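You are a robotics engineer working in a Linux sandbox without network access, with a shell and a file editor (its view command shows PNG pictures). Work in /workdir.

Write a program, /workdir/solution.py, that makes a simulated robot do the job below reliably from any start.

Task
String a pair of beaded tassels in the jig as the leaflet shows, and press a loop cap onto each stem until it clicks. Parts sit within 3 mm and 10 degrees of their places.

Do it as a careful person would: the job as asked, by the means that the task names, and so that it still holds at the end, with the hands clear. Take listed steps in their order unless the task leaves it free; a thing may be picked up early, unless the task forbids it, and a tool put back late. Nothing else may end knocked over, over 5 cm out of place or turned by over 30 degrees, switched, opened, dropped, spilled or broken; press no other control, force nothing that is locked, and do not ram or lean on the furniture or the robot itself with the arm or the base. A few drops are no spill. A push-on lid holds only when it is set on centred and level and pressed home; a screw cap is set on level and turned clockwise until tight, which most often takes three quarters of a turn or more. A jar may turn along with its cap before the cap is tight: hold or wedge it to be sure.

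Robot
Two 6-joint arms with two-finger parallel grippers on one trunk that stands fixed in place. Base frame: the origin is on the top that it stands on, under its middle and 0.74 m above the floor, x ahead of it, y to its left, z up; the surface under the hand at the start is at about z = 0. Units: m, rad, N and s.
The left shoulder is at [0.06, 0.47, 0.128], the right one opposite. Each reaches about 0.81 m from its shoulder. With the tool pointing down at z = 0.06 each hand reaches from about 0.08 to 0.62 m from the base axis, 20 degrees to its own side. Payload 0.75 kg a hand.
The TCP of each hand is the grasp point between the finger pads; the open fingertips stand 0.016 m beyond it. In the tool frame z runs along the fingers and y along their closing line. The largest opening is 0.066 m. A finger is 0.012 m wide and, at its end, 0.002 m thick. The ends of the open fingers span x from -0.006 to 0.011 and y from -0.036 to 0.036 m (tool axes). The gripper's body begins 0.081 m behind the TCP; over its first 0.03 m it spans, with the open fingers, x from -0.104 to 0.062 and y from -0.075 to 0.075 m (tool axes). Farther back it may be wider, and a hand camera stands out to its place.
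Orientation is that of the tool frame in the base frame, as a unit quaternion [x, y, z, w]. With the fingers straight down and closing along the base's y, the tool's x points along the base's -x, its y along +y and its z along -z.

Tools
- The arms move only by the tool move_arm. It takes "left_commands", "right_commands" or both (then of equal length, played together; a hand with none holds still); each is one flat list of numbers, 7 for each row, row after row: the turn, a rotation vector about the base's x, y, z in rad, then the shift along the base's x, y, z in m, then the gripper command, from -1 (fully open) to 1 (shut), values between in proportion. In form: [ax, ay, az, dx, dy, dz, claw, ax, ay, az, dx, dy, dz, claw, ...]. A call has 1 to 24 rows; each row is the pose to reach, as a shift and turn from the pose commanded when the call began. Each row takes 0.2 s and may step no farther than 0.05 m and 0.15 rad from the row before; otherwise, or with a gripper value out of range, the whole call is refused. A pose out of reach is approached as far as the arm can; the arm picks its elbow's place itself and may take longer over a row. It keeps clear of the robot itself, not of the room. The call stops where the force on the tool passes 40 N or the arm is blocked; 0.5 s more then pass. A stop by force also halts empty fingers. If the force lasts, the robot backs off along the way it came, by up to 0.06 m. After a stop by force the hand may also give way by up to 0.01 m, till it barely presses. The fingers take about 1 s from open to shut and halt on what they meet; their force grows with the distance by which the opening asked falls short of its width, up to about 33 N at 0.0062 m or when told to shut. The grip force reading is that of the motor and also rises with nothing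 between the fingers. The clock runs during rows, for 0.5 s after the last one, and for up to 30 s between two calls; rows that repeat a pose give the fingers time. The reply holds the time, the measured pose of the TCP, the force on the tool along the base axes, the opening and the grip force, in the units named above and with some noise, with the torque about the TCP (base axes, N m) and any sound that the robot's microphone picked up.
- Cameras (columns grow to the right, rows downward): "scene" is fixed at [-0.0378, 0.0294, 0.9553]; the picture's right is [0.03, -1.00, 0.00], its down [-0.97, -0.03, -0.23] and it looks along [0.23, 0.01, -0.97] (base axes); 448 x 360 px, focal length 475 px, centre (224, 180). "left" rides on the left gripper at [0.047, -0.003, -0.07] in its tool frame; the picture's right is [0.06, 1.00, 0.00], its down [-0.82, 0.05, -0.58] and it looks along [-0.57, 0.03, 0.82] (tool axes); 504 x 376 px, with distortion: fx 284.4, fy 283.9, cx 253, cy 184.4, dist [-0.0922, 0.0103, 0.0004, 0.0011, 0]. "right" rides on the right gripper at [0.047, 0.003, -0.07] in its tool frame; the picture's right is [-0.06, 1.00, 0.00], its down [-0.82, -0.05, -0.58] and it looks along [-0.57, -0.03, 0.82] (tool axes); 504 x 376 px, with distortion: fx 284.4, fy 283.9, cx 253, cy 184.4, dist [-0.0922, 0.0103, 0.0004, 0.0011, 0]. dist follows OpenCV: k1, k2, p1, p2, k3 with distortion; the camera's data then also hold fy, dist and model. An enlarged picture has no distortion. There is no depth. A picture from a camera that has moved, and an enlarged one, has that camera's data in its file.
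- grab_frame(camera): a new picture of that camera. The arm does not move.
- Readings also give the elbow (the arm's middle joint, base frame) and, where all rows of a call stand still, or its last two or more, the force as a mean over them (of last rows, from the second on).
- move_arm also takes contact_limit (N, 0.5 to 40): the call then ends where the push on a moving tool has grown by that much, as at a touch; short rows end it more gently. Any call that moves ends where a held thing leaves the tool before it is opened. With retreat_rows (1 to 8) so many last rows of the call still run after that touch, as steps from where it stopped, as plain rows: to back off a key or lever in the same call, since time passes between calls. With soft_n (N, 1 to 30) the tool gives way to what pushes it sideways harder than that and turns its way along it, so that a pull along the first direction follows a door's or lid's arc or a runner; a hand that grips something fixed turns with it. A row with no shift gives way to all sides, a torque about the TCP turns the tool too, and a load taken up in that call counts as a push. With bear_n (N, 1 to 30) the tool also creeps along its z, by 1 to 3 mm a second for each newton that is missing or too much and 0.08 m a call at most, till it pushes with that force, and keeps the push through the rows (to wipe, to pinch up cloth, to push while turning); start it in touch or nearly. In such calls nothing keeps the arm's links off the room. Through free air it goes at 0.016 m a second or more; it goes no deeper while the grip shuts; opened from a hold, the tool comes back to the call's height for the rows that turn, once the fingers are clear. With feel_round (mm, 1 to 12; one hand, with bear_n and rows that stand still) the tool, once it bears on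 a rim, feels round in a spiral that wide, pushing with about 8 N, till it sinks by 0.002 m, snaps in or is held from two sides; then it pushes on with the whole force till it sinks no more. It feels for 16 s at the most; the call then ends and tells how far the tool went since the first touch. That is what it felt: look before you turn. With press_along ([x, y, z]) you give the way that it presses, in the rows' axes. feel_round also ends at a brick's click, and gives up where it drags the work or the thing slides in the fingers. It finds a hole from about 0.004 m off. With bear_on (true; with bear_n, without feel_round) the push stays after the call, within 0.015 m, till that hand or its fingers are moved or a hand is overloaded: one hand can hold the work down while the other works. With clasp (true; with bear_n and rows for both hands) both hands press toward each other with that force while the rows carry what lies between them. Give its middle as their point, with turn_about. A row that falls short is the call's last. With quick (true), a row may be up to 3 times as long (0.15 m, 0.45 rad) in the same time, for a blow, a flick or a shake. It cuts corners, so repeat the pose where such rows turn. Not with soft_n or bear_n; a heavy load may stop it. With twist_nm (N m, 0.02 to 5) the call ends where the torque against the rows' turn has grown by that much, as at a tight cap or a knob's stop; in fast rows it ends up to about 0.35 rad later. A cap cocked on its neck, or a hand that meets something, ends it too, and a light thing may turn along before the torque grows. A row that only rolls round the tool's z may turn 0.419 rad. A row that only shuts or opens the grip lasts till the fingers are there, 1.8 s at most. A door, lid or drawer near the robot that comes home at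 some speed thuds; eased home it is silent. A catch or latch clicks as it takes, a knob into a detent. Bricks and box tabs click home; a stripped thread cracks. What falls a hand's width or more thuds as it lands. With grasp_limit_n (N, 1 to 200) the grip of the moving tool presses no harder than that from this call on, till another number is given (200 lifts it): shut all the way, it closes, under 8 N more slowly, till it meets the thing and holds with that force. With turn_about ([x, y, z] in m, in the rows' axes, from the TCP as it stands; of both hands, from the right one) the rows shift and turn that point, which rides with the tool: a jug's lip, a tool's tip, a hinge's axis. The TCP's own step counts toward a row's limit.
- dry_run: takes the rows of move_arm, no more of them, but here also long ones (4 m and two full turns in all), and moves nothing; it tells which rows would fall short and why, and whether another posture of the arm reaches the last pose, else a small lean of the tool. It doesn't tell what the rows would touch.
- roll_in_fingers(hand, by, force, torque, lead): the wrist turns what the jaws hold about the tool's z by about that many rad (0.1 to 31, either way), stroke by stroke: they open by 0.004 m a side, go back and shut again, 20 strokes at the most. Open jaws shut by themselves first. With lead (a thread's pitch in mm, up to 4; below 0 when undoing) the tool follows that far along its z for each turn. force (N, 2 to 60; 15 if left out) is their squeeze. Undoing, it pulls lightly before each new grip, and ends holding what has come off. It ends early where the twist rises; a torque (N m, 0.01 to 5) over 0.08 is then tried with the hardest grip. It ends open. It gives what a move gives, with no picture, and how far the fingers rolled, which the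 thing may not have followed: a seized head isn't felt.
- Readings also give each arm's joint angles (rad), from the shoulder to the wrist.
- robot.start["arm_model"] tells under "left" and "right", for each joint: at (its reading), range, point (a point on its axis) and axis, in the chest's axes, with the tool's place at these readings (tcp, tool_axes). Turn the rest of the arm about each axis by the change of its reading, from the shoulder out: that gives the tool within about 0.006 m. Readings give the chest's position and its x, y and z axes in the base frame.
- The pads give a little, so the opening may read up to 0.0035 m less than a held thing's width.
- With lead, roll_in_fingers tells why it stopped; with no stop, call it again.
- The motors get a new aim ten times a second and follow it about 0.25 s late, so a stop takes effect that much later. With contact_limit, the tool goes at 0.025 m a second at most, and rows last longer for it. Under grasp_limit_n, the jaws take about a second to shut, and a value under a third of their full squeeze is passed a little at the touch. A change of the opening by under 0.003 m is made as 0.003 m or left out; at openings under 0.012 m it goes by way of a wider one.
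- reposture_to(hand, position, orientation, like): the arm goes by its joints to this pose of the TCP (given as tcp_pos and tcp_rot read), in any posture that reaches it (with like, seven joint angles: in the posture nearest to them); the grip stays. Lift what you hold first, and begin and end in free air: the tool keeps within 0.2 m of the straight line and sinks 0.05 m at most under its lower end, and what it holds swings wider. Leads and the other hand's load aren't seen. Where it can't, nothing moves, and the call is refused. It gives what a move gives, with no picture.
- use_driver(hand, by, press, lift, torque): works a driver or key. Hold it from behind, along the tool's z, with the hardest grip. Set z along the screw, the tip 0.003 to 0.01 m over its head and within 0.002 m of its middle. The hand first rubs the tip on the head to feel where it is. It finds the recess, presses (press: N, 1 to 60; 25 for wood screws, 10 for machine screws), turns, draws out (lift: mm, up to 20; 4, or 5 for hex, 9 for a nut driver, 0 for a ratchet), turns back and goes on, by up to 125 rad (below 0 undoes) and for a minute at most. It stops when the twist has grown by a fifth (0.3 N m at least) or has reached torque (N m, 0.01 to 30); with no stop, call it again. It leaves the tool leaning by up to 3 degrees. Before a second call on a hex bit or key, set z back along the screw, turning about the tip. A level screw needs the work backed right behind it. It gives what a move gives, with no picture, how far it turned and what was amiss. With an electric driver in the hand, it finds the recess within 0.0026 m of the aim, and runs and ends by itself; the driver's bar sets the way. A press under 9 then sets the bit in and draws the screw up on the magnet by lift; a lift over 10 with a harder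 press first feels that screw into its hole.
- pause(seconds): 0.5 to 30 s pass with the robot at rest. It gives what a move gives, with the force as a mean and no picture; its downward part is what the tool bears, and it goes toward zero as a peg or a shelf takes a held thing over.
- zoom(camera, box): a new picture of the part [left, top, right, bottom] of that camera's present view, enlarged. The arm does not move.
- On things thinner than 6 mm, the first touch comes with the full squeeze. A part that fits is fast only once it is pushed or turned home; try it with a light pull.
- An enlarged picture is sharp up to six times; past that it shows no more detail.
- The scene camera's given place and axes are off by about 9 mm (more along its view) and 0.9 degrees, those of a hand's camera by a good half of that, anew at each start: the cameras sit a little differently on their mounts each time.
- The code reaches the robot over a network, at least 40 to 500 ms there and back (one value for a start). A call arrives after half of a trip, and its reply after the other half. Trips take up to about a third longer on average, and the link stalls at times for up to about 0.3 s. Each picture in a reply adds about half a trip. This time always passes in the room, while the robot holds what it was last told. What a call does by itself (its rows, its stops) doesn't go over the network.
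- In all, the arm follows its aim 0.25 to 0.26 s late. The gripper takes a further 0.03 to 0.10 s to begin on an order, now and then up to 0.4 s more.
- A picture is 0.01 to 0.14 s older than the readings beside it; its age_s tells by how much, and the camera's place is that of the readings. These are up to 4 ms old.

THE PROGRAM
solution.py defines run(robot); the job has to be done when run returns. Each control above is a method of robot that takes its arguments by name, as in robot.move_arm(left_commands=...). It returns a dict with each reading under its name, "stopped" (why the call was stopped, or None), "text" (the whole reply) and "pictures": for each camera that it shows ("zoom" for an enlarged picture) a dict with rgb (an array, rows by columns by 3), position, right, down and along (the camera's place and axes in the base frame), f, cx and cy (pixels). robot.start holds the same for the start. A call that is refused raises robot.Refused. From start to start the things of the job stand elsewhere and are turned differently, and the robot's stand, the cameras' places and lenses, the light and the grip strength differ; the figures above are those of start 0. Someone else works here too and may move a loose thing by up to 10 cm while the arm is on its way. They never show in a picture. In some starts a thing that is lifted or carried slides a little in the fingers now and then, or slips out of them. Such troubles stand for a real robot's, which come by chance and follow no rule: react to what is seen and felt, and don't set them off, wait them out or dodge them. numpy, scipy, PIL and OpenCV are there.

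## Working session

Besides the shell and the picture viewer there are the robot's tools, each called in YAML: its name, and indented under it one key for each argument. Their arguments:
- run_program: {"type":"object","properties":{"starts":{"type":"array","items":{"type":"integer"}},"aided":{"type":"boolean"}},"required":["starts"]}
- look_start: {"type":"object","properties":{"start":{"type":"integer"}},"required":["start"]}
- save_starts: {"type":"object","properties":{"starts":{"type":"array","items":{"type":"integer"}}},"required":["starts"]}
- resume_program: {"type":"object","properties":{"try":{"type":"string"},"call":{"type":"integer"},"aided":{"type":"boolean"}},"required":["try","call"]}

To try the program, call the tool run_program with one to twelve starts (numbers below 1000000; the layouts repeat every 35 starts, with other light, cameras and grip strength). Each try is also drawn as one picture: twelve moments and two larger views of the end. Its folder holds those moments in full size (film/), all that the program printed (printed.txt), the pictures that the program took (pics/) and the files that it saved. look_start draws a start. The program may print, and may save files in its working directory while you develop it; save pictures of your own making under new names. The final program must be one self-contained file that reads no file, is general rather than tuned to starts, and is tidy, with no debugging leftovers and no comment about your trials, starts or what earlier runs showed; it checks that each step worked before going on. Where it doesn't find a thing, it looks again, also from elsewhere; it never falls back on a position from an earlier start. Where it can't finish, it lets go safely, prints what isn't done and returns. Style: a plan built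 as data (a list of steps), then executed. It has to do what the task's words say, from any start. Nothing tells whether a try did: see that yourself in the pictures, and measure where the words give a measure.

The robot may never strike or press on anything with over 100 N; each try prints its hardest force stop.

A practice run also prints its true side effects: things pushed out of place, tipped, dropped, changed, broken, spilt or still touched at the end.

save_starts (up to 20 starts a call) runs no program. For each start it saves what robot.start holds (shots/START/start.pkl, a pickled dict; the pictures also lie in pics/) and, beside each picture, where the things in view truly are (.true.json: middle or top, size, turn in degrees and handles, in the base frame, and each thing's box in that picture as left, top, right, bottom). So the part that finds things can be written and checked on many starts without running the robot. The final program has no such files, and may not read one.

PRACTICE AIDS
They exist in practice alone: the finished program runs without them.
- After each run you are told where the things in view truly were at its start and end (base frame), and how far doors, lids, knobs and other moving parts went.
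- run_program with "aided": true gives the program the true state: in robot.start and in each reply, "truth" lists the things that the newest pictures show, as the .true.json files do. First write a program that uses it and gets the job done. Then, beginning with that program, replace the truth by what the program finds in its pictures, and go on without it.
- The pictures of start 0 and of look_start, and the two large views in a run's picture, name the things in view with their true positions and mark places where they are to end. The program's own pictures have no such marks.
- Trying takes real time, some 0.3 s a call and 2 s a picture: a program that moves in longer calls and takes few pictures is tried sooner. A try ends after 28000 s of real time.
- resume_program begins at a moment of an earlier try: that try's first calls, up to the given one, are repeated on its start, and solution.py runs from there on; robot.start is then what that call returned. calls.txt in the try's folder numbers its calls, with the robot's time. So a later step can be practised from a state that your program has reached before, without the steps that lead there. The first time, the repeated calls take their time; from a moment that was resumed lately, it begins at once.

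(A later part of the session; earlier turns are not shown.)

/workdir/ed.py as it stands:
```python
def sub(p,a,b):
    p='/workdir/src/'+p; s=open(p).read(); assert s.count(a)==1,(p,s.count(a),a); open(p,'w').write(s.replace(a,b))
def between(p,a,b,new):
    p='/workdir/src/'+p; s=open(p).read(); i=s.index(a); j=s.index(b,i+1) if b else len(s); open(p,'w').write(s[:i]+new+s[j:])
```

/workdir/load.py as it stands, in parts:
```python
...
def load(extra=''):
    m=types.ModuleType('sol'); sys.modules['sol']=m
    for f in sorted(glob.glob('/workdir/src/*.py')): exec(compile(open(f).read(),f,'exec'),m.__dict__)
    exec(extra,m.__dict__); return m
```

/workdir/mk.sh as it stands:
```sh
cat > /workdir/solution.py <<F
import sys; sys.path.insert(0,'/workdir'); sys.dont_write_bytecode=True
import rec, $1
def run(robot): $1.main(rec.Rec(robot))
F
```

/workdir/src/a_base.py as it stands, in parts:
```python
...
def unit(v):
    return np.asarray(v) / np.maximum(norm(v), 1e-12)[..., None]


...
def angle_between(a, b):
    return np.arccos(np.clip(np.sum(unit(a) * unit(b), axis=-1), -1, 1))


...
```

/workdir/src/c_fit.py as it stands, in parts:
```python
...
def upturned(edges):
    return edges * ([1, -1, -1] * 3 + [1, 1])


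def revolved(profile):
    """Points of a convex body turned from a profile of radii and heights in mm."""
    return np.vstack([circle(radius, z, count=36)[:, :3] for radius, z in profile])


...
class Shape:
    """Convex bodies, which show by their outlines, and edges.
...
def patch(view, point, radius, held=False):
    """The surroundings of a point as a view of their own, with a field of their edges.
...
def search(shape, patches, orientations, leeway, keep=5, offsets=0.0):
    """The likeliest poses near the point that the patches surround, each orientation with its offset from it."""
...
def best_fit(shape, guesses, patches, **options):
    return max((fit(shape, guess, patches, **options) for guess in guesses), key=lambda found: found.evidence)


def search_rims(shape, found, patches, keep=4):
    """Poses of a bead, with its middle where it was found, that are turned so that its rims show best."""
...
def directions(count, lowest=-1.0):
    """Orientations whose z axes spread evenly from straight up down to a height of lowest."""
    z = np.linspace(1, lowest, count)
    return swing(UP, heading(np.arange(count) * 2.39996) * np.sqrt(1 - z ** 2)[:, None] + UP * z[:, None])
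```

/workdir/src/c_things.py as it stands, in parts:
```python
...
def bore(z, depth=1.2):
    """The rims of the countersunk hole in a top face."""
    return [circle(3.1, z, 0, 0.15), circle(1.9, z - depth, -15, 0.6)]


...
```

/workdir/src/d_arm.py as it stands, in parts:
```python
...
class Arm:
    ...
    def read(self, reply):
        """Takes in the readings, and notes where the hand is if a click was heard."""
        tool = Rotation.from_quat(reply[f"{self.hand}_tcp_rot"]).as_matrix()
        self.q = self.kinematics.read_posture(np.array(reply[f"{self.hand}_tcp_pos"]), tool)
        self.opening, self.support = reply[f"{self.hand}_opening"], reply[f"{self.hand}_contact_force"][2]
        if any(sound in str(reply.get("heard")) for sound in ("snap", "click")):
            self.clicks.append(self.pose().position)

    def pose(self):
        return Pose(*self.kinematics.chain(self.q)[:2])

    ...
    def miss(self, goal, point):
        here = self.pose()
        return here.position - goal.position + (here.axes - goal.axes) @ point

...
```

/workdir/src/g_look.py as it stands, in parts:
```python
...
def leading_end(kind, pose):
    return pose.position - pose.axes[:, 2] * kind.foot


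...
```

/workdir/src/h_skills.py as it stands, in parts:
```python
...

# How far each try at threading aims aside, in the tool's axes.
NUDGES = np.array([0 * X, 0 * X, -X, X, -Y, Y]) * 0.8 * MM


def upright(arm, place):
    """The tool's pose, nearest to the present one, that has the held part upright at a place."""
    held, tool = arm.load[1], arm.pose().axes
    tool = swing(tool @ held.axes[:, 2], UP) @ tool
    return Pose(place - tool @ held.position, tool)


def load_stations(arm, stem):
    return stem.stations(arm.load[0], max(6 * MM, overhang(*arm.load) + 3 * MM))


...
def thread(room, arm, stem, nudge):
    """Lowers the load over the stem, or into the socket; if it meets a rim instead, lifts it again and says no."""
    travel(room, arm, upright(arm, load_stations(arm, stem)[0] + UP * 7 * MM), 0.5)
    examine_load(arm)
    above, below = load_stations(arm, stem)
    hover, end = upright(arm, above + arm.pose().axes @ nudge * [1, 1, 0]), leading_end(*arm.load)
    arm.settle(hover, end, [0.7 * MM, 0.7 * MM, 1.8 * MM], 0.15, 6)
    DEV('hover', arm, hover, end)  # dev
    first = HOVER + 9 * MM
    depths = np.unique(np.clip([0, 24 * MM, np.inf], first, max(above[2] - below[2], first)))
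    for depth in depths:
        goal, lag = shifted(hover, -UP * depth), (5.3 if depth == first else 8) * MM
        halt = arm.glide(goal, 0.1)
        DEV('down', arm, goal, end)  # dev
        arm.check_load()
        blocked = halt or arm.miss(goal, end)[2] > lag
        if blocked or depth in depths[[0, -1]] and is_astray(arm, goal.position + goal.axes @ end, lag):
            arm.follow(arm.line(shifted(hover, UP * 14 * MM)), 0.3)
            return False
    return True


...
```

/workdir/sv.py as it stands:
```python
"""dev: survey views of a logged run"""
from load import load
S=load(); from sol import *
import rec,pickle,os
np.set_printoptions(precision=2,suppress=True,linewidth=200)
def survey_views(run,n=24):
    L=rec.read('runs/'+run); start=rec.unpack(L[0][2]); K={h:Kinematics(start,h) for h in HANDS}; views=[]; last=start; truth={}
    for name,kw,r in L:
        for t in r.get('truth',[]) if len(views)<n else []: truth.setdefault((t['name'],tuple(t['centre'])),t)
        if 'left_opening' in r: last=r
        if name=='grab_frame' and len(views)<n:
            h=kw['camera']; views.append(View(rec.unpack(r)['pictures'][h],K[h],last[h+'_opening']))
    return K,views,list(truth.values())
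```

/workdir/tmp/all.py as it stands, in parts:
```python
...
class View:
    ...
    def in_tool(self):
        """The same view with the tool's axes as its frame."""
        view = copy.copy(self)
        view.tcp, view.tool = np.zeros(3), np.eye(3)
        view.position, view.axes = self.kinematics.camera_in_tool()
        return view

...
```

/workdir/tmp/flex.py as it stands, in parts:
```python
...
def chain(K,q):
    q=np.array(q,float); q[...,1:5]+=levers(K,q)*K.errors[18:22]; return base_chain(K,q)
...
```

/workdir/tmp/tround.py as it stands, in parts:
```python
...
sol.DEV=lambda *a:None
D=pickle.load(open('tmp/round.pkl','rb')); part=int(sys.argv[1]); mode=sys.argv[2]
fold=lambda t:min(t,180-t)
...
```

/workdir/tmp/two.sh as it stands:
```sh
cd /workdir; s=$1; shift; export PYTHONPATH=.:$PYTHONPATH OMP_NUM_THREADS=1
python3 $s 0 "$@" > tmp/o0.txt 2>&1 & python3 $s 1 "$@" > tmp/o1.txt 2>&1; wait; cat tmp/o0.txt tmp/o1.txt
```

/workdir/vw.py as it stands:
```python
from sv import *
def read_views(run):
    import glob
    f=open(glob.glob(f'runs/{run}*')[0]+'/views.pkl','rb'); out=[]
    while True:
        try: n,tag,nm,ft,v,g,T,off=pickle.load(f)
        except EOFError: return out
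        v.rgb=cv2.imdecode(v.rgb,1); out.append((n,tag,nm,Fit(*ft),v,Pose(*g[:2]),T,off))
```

View /workdir/tmp/m.png

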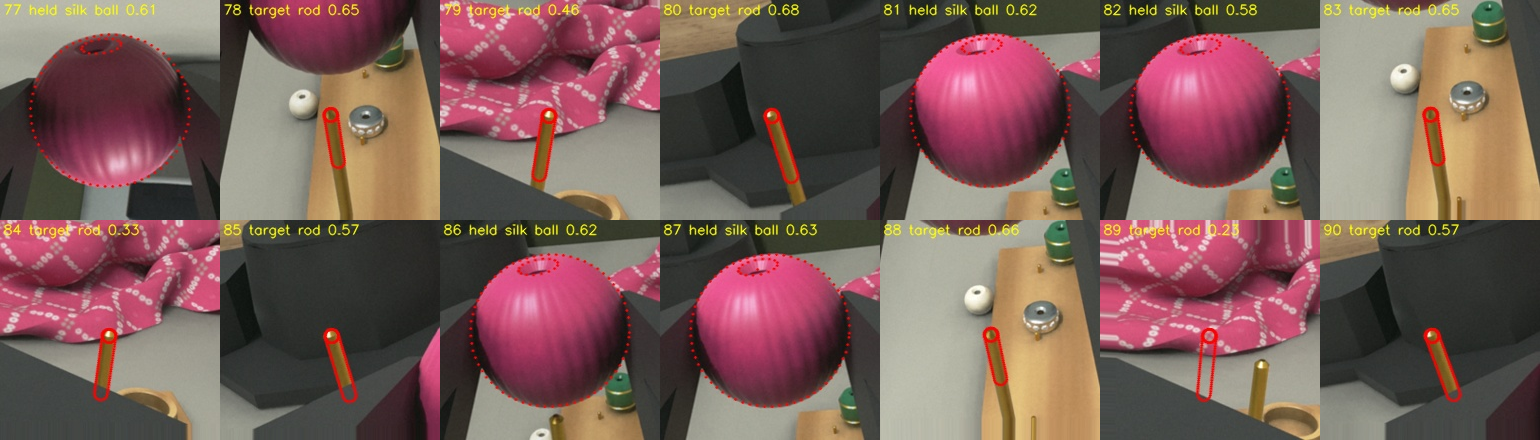

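```bash
cd /workdir && python3 - <<'E'
import glob,re,collections
C=collections.Counter()
for d in sorted(glob.glob('runs/0[23][0-9]_*')):
    try: T=open(d+'/dev.txt').read()
    except: continue
    for seg in re.split(r'(?=\] STEP )',T)[1:]:
        head=seg.split('\n')[0]; 
        if 'turn the loop' in head: continue
        nm=head.split('set the ')[1].split(' in ')[0].split(' on ')[0]
        n=seg.count(' hover miss'); C[nm,n]+=1
        if n>1:
            held=re.findall(r'held .*?(pitch \S+ roll \S+)',seg)
            print(d[5:],head[2:9],nm,n,held[1] if len(held)>1 else '',[re.sub(r'\s+',' ',m) for m in re.findall(r'hover miss.*\n.*down miss (\[.*?\])',seg)][:7])
print(sorted(C.items()))
E
```

```text
021_start51 STEP 7  stone spacer 2 pitch -14 roll -0 ['[-0.3 1.5 7.2]', '[ 0.5 0.3 -0.9]']
021_start58 STEP 1  tassel 3 pitch 6 roll -0 ['[-1. 0.2 -0.7]', '[-1.6 0.6 -0.2]', '[-1.3 -0.2 -0.6]']
021_start58 STEP 8  drum bead 4 pitch 5 roll 1 ['[ 0.5 -1.9 7.7]', '[-0.5 -1. 7.6]', '[-0.1 0.2 7.8]', '[ 0.7 -0. -0.3]']
021_start60 STEP 8  drum bead 4 pitch 5 roll -0 ['[-0. 0.2 7.6]', '[ 0.9 -1.2 7.4]', '[ 0.6 -0.8 7.8]', '[-1. 0.6 0.4]']
021_start60 STEP 11 stone spacer 2 pitch -11 roll -8 ['[ 1.1 -1.9 9.5]', '[ 0.2 -0.7 0.8]']
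021_start61 STEP 4  silk ball 2 pitch 35 roll -1 ['[ 2.7 -2.9 8.9]', '[ 0.4 -0.3 -0.5]']
021_start61 STEP 9  drum bead 2 pitch 5 roll 1 ['[-0.9 -1.1 6.6]', '[-0.2 0.4 2.8]']
021_start62 STEP 11 stone spacer 3 pitch 26 roll -2 ['[ 3.7 -2.6 9.4]', '[ 2.2 -1.9 8.8]', '[ 0.4 -0.4 -0.1]']
022_start37 STEP 12 pearl 3 pitch -1 roll -0 ['[ 0.5 0.3 12. ]', '[-0.7 -0.4 9.9]', '[ 0.1 -0. -0.9]']
022_start43 STEP 2  bell cap 2 pitch 12 roll 1 ['[-0.3 -1.5 -1.9]', '[ 0.1 0.2 -0.6]']
022_start46 STEP 3  bell cap 2 pitch 1 roll -0 ['[ 0.3 -0.3 8.9]', '[-0.3 0.9 0.2]']
022_start51 STEP 11 stone spacer 2 pitch 16 roll 2 ['[0.6 0.7 6.5]', '[-0.2 1.2 0.7]']
023_start54 STEP 4  silk ball 2 pitch 0 roll 1 ['[ 0.6 -1.3 10.6]', '[-0.5 0.3 0.3]']
023_start54 STEP 12 pearl 2 pitch 0 roll -0 ['[-0.1 -1.6 9.1]', '[-0.6 0.4 -2.3]']
023_start55 STEP 4  silk ball 3 pitch -0 roll 1 ['[-0. -2.1 9.5]', '[ 0.1 -1.2 9.7]', '[-0.5 0.6 0.6]']
023_start55 STEP 11 stone spacer 2 pitch 1 roll -0 ['[ 1.8 -1.5 8.7]', '[-0.5 1.3 1.1]']
023_start55 STEP 12 pearl 2 pitch -0 roll 25 ['[ 2.3 -3. 8.5]', '[ 0.4 0.2 -0.7]']
023_start57 STEP 11 stone spacer 2 pitch 38 roll 4 ['[ 2.8 -2.9 7.4]', '[ 0.9 0. -0.2]']
023_start59 STEP 12 pearl 2 pitch -1 roll 0 ['[-0.6 -0.8 8.2]', '[-0.5 0.8 -3.1]']
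023_start63 STEP 12 pearl 2 pitch 9 roll 0 ['[ 0.2 -1. 8.9]', '[0.8 1.1 1.2]']
023_start64 STEP 14 loop cap 2 pitch -70 roll -2 ['[-0.1 0.3 1.4]', '[-1. 1.1 0.9]']
023_start67 STEP 1  tassel 3 pitch 18 roll 1 ['[ 0.6 3. 10.7]', '[ 0.4 1.4 13.6]', '[-0.6 -0.3 2.3]']
023_start67 STEP 7  stone spacer 2 pitch -22 roll 4 ['[ 1.3 -2.1 2.8]', '[ 0.4 -0.2 1.1]']
023_start68 STEP 7  stone spacer 2 pitch 9 roll -1 ['[0.4 0.5 8.8]', '[-1.7 0.5 0.8]']
023_start69 STEP 0  tassel 2 pitch 3 roll 0 ['[ 2.7 -2.2 9.1]', '[0.4 0.9 0.4]']
023_start69 STEP 4  silk ball 2 pitch -30 roll 9 ['[2. 0.8 0.6]', '[-0.2 -0.5 -1. ]']
035_start100 STEP 8  drum bead 2 pitch 7 roll 0 ['[ 0.9 -1.4 7.9]', '[ 0.2 -0.1 1.1]']
035_start103 STEP 1  tassel 3 pitch -3 roll -1 ['[-1.2 3.6 7.8]', '[0.2 3.4 7.4]', '[-1.1 1. 0.7]']
035_start105 STEP 4  silk ball 7 pitch 26 roll 5 ['[ 1.8 -2.9 10.4]', '[-0.2 -2.1 10.3]', '[-0.4 -1.6 10.1]', '[ 0.5 -2.7 10.5]', '[-0.1 -2.3 10.2]', '[ 1.2 -3.4 10.2]', '[-0. -0.1 0.3]']
035_start106 STEP 7  stone spacer 3 pitch 38 roll 0 ['[ 1.5 -3.1 7.9]', '[ 1.3 -2.7 8.4]', '[-0.6 0.5 -0.9]']
035_start106 STEP 8  drum bead 2 pitch 6 roll -0 ['[ 2.2 -2.7 7.7]', '[ 0.2 0.4 -0.4]']
035_start116 STEP 7  stone spacer 6 pitch 2 roll 1 ['[ 0.3 -0.7 9.5]', '[ 0.5 -0.6 9. ]', '[ 1.1 -2.9 8.9]', '[ 0.8 -1. 9.2]', '[ 0.2 -0.5 8.8]', '[-0.2 0.4 1.4]']
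035_start119 STEP 4  silk ball 7 pitch 2 roll 10 ['[ 1.3 0.1 11.1]', '[ 0.3 -0.6 11. ]', '[ 0.5 -0.2 11.4]', '[ 0.1 -0.7 11.9]', '[-0.3 0.2 11. ]', '[-0.4 -0.5 11.4]', '[-0.2 -0.9 -0.2]']
035_start121 STEP 9  drum bead 2 pitch 6 roll -1 ['[0.5 0.3 7.8]', '[ 0. -0.3 -0.8]']
035_start131 STEP 0  tassel 3 pitch -1 roll -0 ['[ 1.4 -1.6 7.6]', '[ 1.8 -2.1 7.1]', '[ 2.3 -0.6 -0.4]']
035_start131 STEP 4  silk ball 13 pitch -37 roll 20 ['[ 1.1 4.9 11.7]', '[-1.4 4.2 12.1]', '[-0.3 4.4 11.5]', '[ 1. 3.6 12. ]', '[ 0.9 3.5 11.3]', '[ 1.5 2.6 11.9]', '[-0. 0.4 10. ]']
035_start131 STEP 9  drum bead 3 pitch 11 roll 0 ['[1.1 0.7 8.1]', '[-0.1 0.6 8.1]', '[-0. -0.3 -1.6]']
[(('bell cap', 1), 82), (('bell cap', 2), 2), (('drum bead', 0), 1), (('drum bead', 1), 74), (('drum bead', 2), 4), (('drum bead', 3), 1), (('drum bead', 4), 2), (('loop cap', 1), 77), (('loop cap', 2), 1), (('pearl', 1), 75), (('pearl', 2), 4), (('pearl', 3), 1), (('silk ball', 0), 1), (('silk ball', 1), 76), (('silk ball', 2), 3), (('silk ball', 3), 1), (('silk ball', 7), 2), (('silk ball', 13), 1), (('stone spacer', 1), 152), (('stone spacer', 2), 7), (('stone spacer', 3), 2), (('stone spacer', 6), 1), (('tassel', 0), 2), (('tassel', 1), 81), (('tassel', 2), 1), (('tassel', 3), 4)]
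```

```bash
cd /workdir && cat > tmp/tb.py <<'E'
from vw import *
import sys,time,types,sol
D=pickle.load(open('tmp/round.pkl','rb'))
fold=lambda t:min(t,180-t)
TB=Shape([revolved(arc(13,12.2,-62,76))],bore(11.85)+[upturned(e) for e in bore(10.8)])
o={"leeway": ([2 * MM, 0.5 * MM, MM], 4 * DEG), "pivot": 0}
rows=[]
for k,(run,n,tag,nm,tilt,f,g,vs) in enumerate(D):
    if tag!='held' or nm!='silk ball': continue
    f=Fit(*f); v=copy.copy(vs[0]); v.rgb=cv2.imdecode(v.rgb,1); R=v.kinematics.chain(v.q).tool
    a=fold(angle_between(R@f.axes[:,2],UP)/DEG)
    if abs(a-fold(tilt))>12: continue
    P=[patch(v,f.position,23*MM,held=True)]
    f=fit(BALL,f,P,**o); h=fit(TB,f,P,**o)
    b=fold(angle_between(R@h.axes[:,2],UP)/DEG); obl=angle_between(f.axes[:,2],v.position-f.position)/DEG
    d=(h.position-h.axes[:,2]*10.8*MM)-(f.position-f.axes[:,2]*10.8*MM)
    rows.append((obl,a-fold(tilt),b-fold(tilt),f.score,h.score,*(d*1e3),angle_between(f.axes[:,2],h.axes[:,2])/DEG,tilt>90))
A=np.array(rows)
for lo,hi in((0,20),(20,35),(35,50),(50,65),(65,90),(90,180)):
  for inv in (0,1):
    B=A[(A[:,0]>=lo)&(A[:,0]<hi)&(A[:,-1]==inv)]
    if len(B): print(lo,hi,inv,len(B),'rms',np.sqrt((B[:,1:3]**2).mean(0)).round(1),'score',B[:,3:5].mean(0).round(2).tolist(),'d',B[:,5:9].mean(0).round(1))
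E
PYTHONPATH=.:$PYTHONPATH python3 tmp/tb.py
```

```text
0 20 0 82 rms [0.5 0.6] score [0.66, 0.66] d [-0.1 -0.   0.   0.5]
0 20 1 8 rms [0.6 0.3] score [0.69, 0.7] d [-0.1  0.1  0.   0.6]
20 35 0 168 rms [0.5 1.2] score [0.65, 0.65] d [-0.3  0.   0.1  1.6]
20 35 1 4 rms [0.7 1.2] score [0.65, 0.64] d [-0.4 -0.   0.2  1.6]
35 50 0 15 rms [0.5 2.3] score [0.68, 0.68] d [-0.1  0.   0.5  2.4]
35 50 1 1 rms [0.3 2.9] score [0.71, 0.69] d [ 0.1 -0.   0.5  2.5]
50 65 0 23 rms [3.5 3.4] score [0.66, 0.63] d [-0.   0.1  0.6  2.9]
50 65 1 1 rms [0.2 4.7] score [0.65, 0.64] d [-0.2 -0.3  1.   4.1]
65 90 0 1 rms [3.4 3.3] score [0.75, 0.66] d [-0.   0.1  0.   1.1]
90 180 1 10 rms [0.5 1.2] score [0.7, 0.69] d [ 0.1  0.  -0.1  0.9]
```

```bash
cd /workdir && cat > tmp/tb2.py <<'E'
from vw import *
import sys,time,types,sol
sol.DEV=lambda *a:None
D=pickle.load(open('tmp/round.pkl','rb')); part=int(sys.argv[1])
fold=lambda t:min(t,180-t)
o={"leeway": ([2 * MM, 0.5 * MM, MM], 4 * DEG), "pivot": 0}
for k,(run,n,tag,nm,tilt,f,g,vs) in enumerate(D):
    if tag!='held' or k%2!=part: continue
    f=Fit(*f); g=Pose(*g); kind=KINDS[nm]
    v=copy.copy(vs[0]); R=v.kinematics.chain(v.q).tool
    if angle_between(f.axes[:,2],-UP)<35*DEG and fold(tilt)<30 and k%6>1: continue
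    v.rgb=cv2.imdecode(v.rgb,1); v=v.in_tool()
    P=[patch(v,g.position,kind.span+10*MM,held=True)]
    gs=search(kind.shape,P,g.axes@directions(120,.3),[5*MM,MM,3*MM],3)
    gs+=search_rims(kind.shape,best_fit(kind.shape,gs,P,**o),P)
    a,b=fit(kind.shape,g,P,**o),best_fit(kind.shape,gs,P,**o)
    ang=fold(angle_between(a.axes[:,2],b.axes[:,2])/DEG)
    if ang>8 and b.evidence>a.evidence+1: print(run,n,nm,'true',fold(tilt),'kept',round(fold(angle_between(R@a.axes[:,2],UP)/DEG)),'other',round(fold(angle_between(R@b.axes[:,2],UP)/DEG)),'ang',round(ang),'gain',round(b.evidence-a.evidence,1))
E
sh tmp/two.sh tmp/tb2.py
```

```text
022_start40 44 silk ball true 1 kept 8 other 1 ang 9 gain 27.8
023_start55 35 silk ball true 1 kept 10 other 1 ang 10 gain 20.1
023_start69 43 silk ball true 14 kept 1 other 14 ang 14 gain 15.0
035_start105 44 silk ball true 41 kept 2 other 40 ang 38 gain 6.9
035_start114 110 pearl true 1 kept 12 other 2 ang 13 gain 20.0
035_start119 42 silk ball true 81 kept 1 other 81 ang 81 gain 12.1
035_start119 46 silk ball true 81 kept 2 other 80 ang 82 gain 10.6
035_start119 50 silk ball true 84 kept 2 other 83 ang 81 gain 15.3
035_start119 54 silk ball true 81 kept 3 other 80 ang 83 gain 7.1
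035_start119 58 silk ball true 83 kept 1 other 83 ang 82 gain 11.1
035_start119 62 silk ball true 82 kept 0 other 81 ang 81 gain 15.0
035_start121 41 silk ball true 82 kept 5 other 86 ang 89 gain 16.2
035_start131 60 silk ball true 32 kept 2 other 32 ang 30 gain 2.2
035_start131 64 silk ball true 28 kept 1 other 30 ang 30 gain 1.8
035_start131 68 silk ball true 27 kept 1 other 28 ang 29 gain 2.7
035_start131 86 silk ball true 5 kept 2 other 40 ang 39 gain 2.7
035_start131 106 silk ball true 4 kept 0 other 38 ang 39 gain 2.9
022_start48 100 pearl true 0 kept 10 other 1 ang 11 gain 21.1
023_start63 102 pearl true 0 kept 13 other 1 ang 13 gain 18.3
023_start69 48 silk ball true 80 kept 6 other 70 ang 75 gain 5.8
035_start104 37 silk ball true 20 kept 9 other 20 ang 13 gain 36.7
035_start105 43 silk ball true 46 kept 5 other 45 ang 39 gain 9.0
035_start119 39 silk ball true 81 kept 3 other 82 ang 85 gain 9.9
035_start119 43 silk ball true 81 kept 0 other 80 ang 80 gain 11.0
035_start119 47 silk ball true 83 kept 2 other 81 ang 83 gain 15.2
035_start119 51 silk ball true 82 kept 1 other 81 ang 80 gain 7.6
035_start119 55 silk ball true 84 kept 1 other 83 ang 82 gain 10.5
035_start119 59 silk ball true 83 kept 0 other 82 ang 82 gain 10.8
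035_start131 49 silk ball true 82 kept 3 other 50 ang 51 gain 6.2
035_start131 61 silk ball true 30 kept 2 other 37 ang 35 gain 2.6
035_start131 69 silk ball true 29 kept 2 other 31 ang 32 gain 3.9
035_start131 82 silk ball true 6 kept 1 other 39 ang 39 gain 6.4
```

```bash
cd /workdir && cat > tmp/e.py <<'E'
import ed
ed.sub('h_skills.py','''# How far each try at threading aims aside, in the tool's axes.
NUDGES = np.array([0 * X, 0 * X, -X, X, -Y, Y]) * 0.8 * MM
''','''# How far each try at threading aims aside: across the jaws' closing line and along it.
NUDGES = np.array([(0, 0), (0, 0), (-1, 0), (1, 0), (0, 1), (0, -1)]) * 1.6 * MM
''')
ed.sub('h_skills.py','''    above, below = load_stations(arm, stem)
    hover, end = upright(arm, above + arm.pose().axes @ nudge * [1, 1, 0]), leading_end(*arm.load)
''','''    (above, below), along = load_stations(arm, stem), unit(arm.pose().axes[:, 1] * [1, 1, 0])
    hover, end = upright(arm, above + nudge @ [np.cross(UP, along), along]), leading_end(*arm.load)
''')
E
PYTHONPATH=. python3 tmp/e.py && cat load.py && python3 -c "
from load import load
S=load(); print(S.NUDGES[2] @ [S.np.cross(S.UP,S.Y),S.Y])" && sh mk.sh full
```

```text
import glob,sys,types
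def load(extra=''):
    m=types.ModuleType('sol'); sys.modules['sol']=m
    for f in sorted(glob.glob('/workdir/src/*.py')): exec(compile(open(f).read(),f,'exec'),m.__dict__)
    exec(extra,m.__dict__); return m
[0.0016 0.     0.    ]
```

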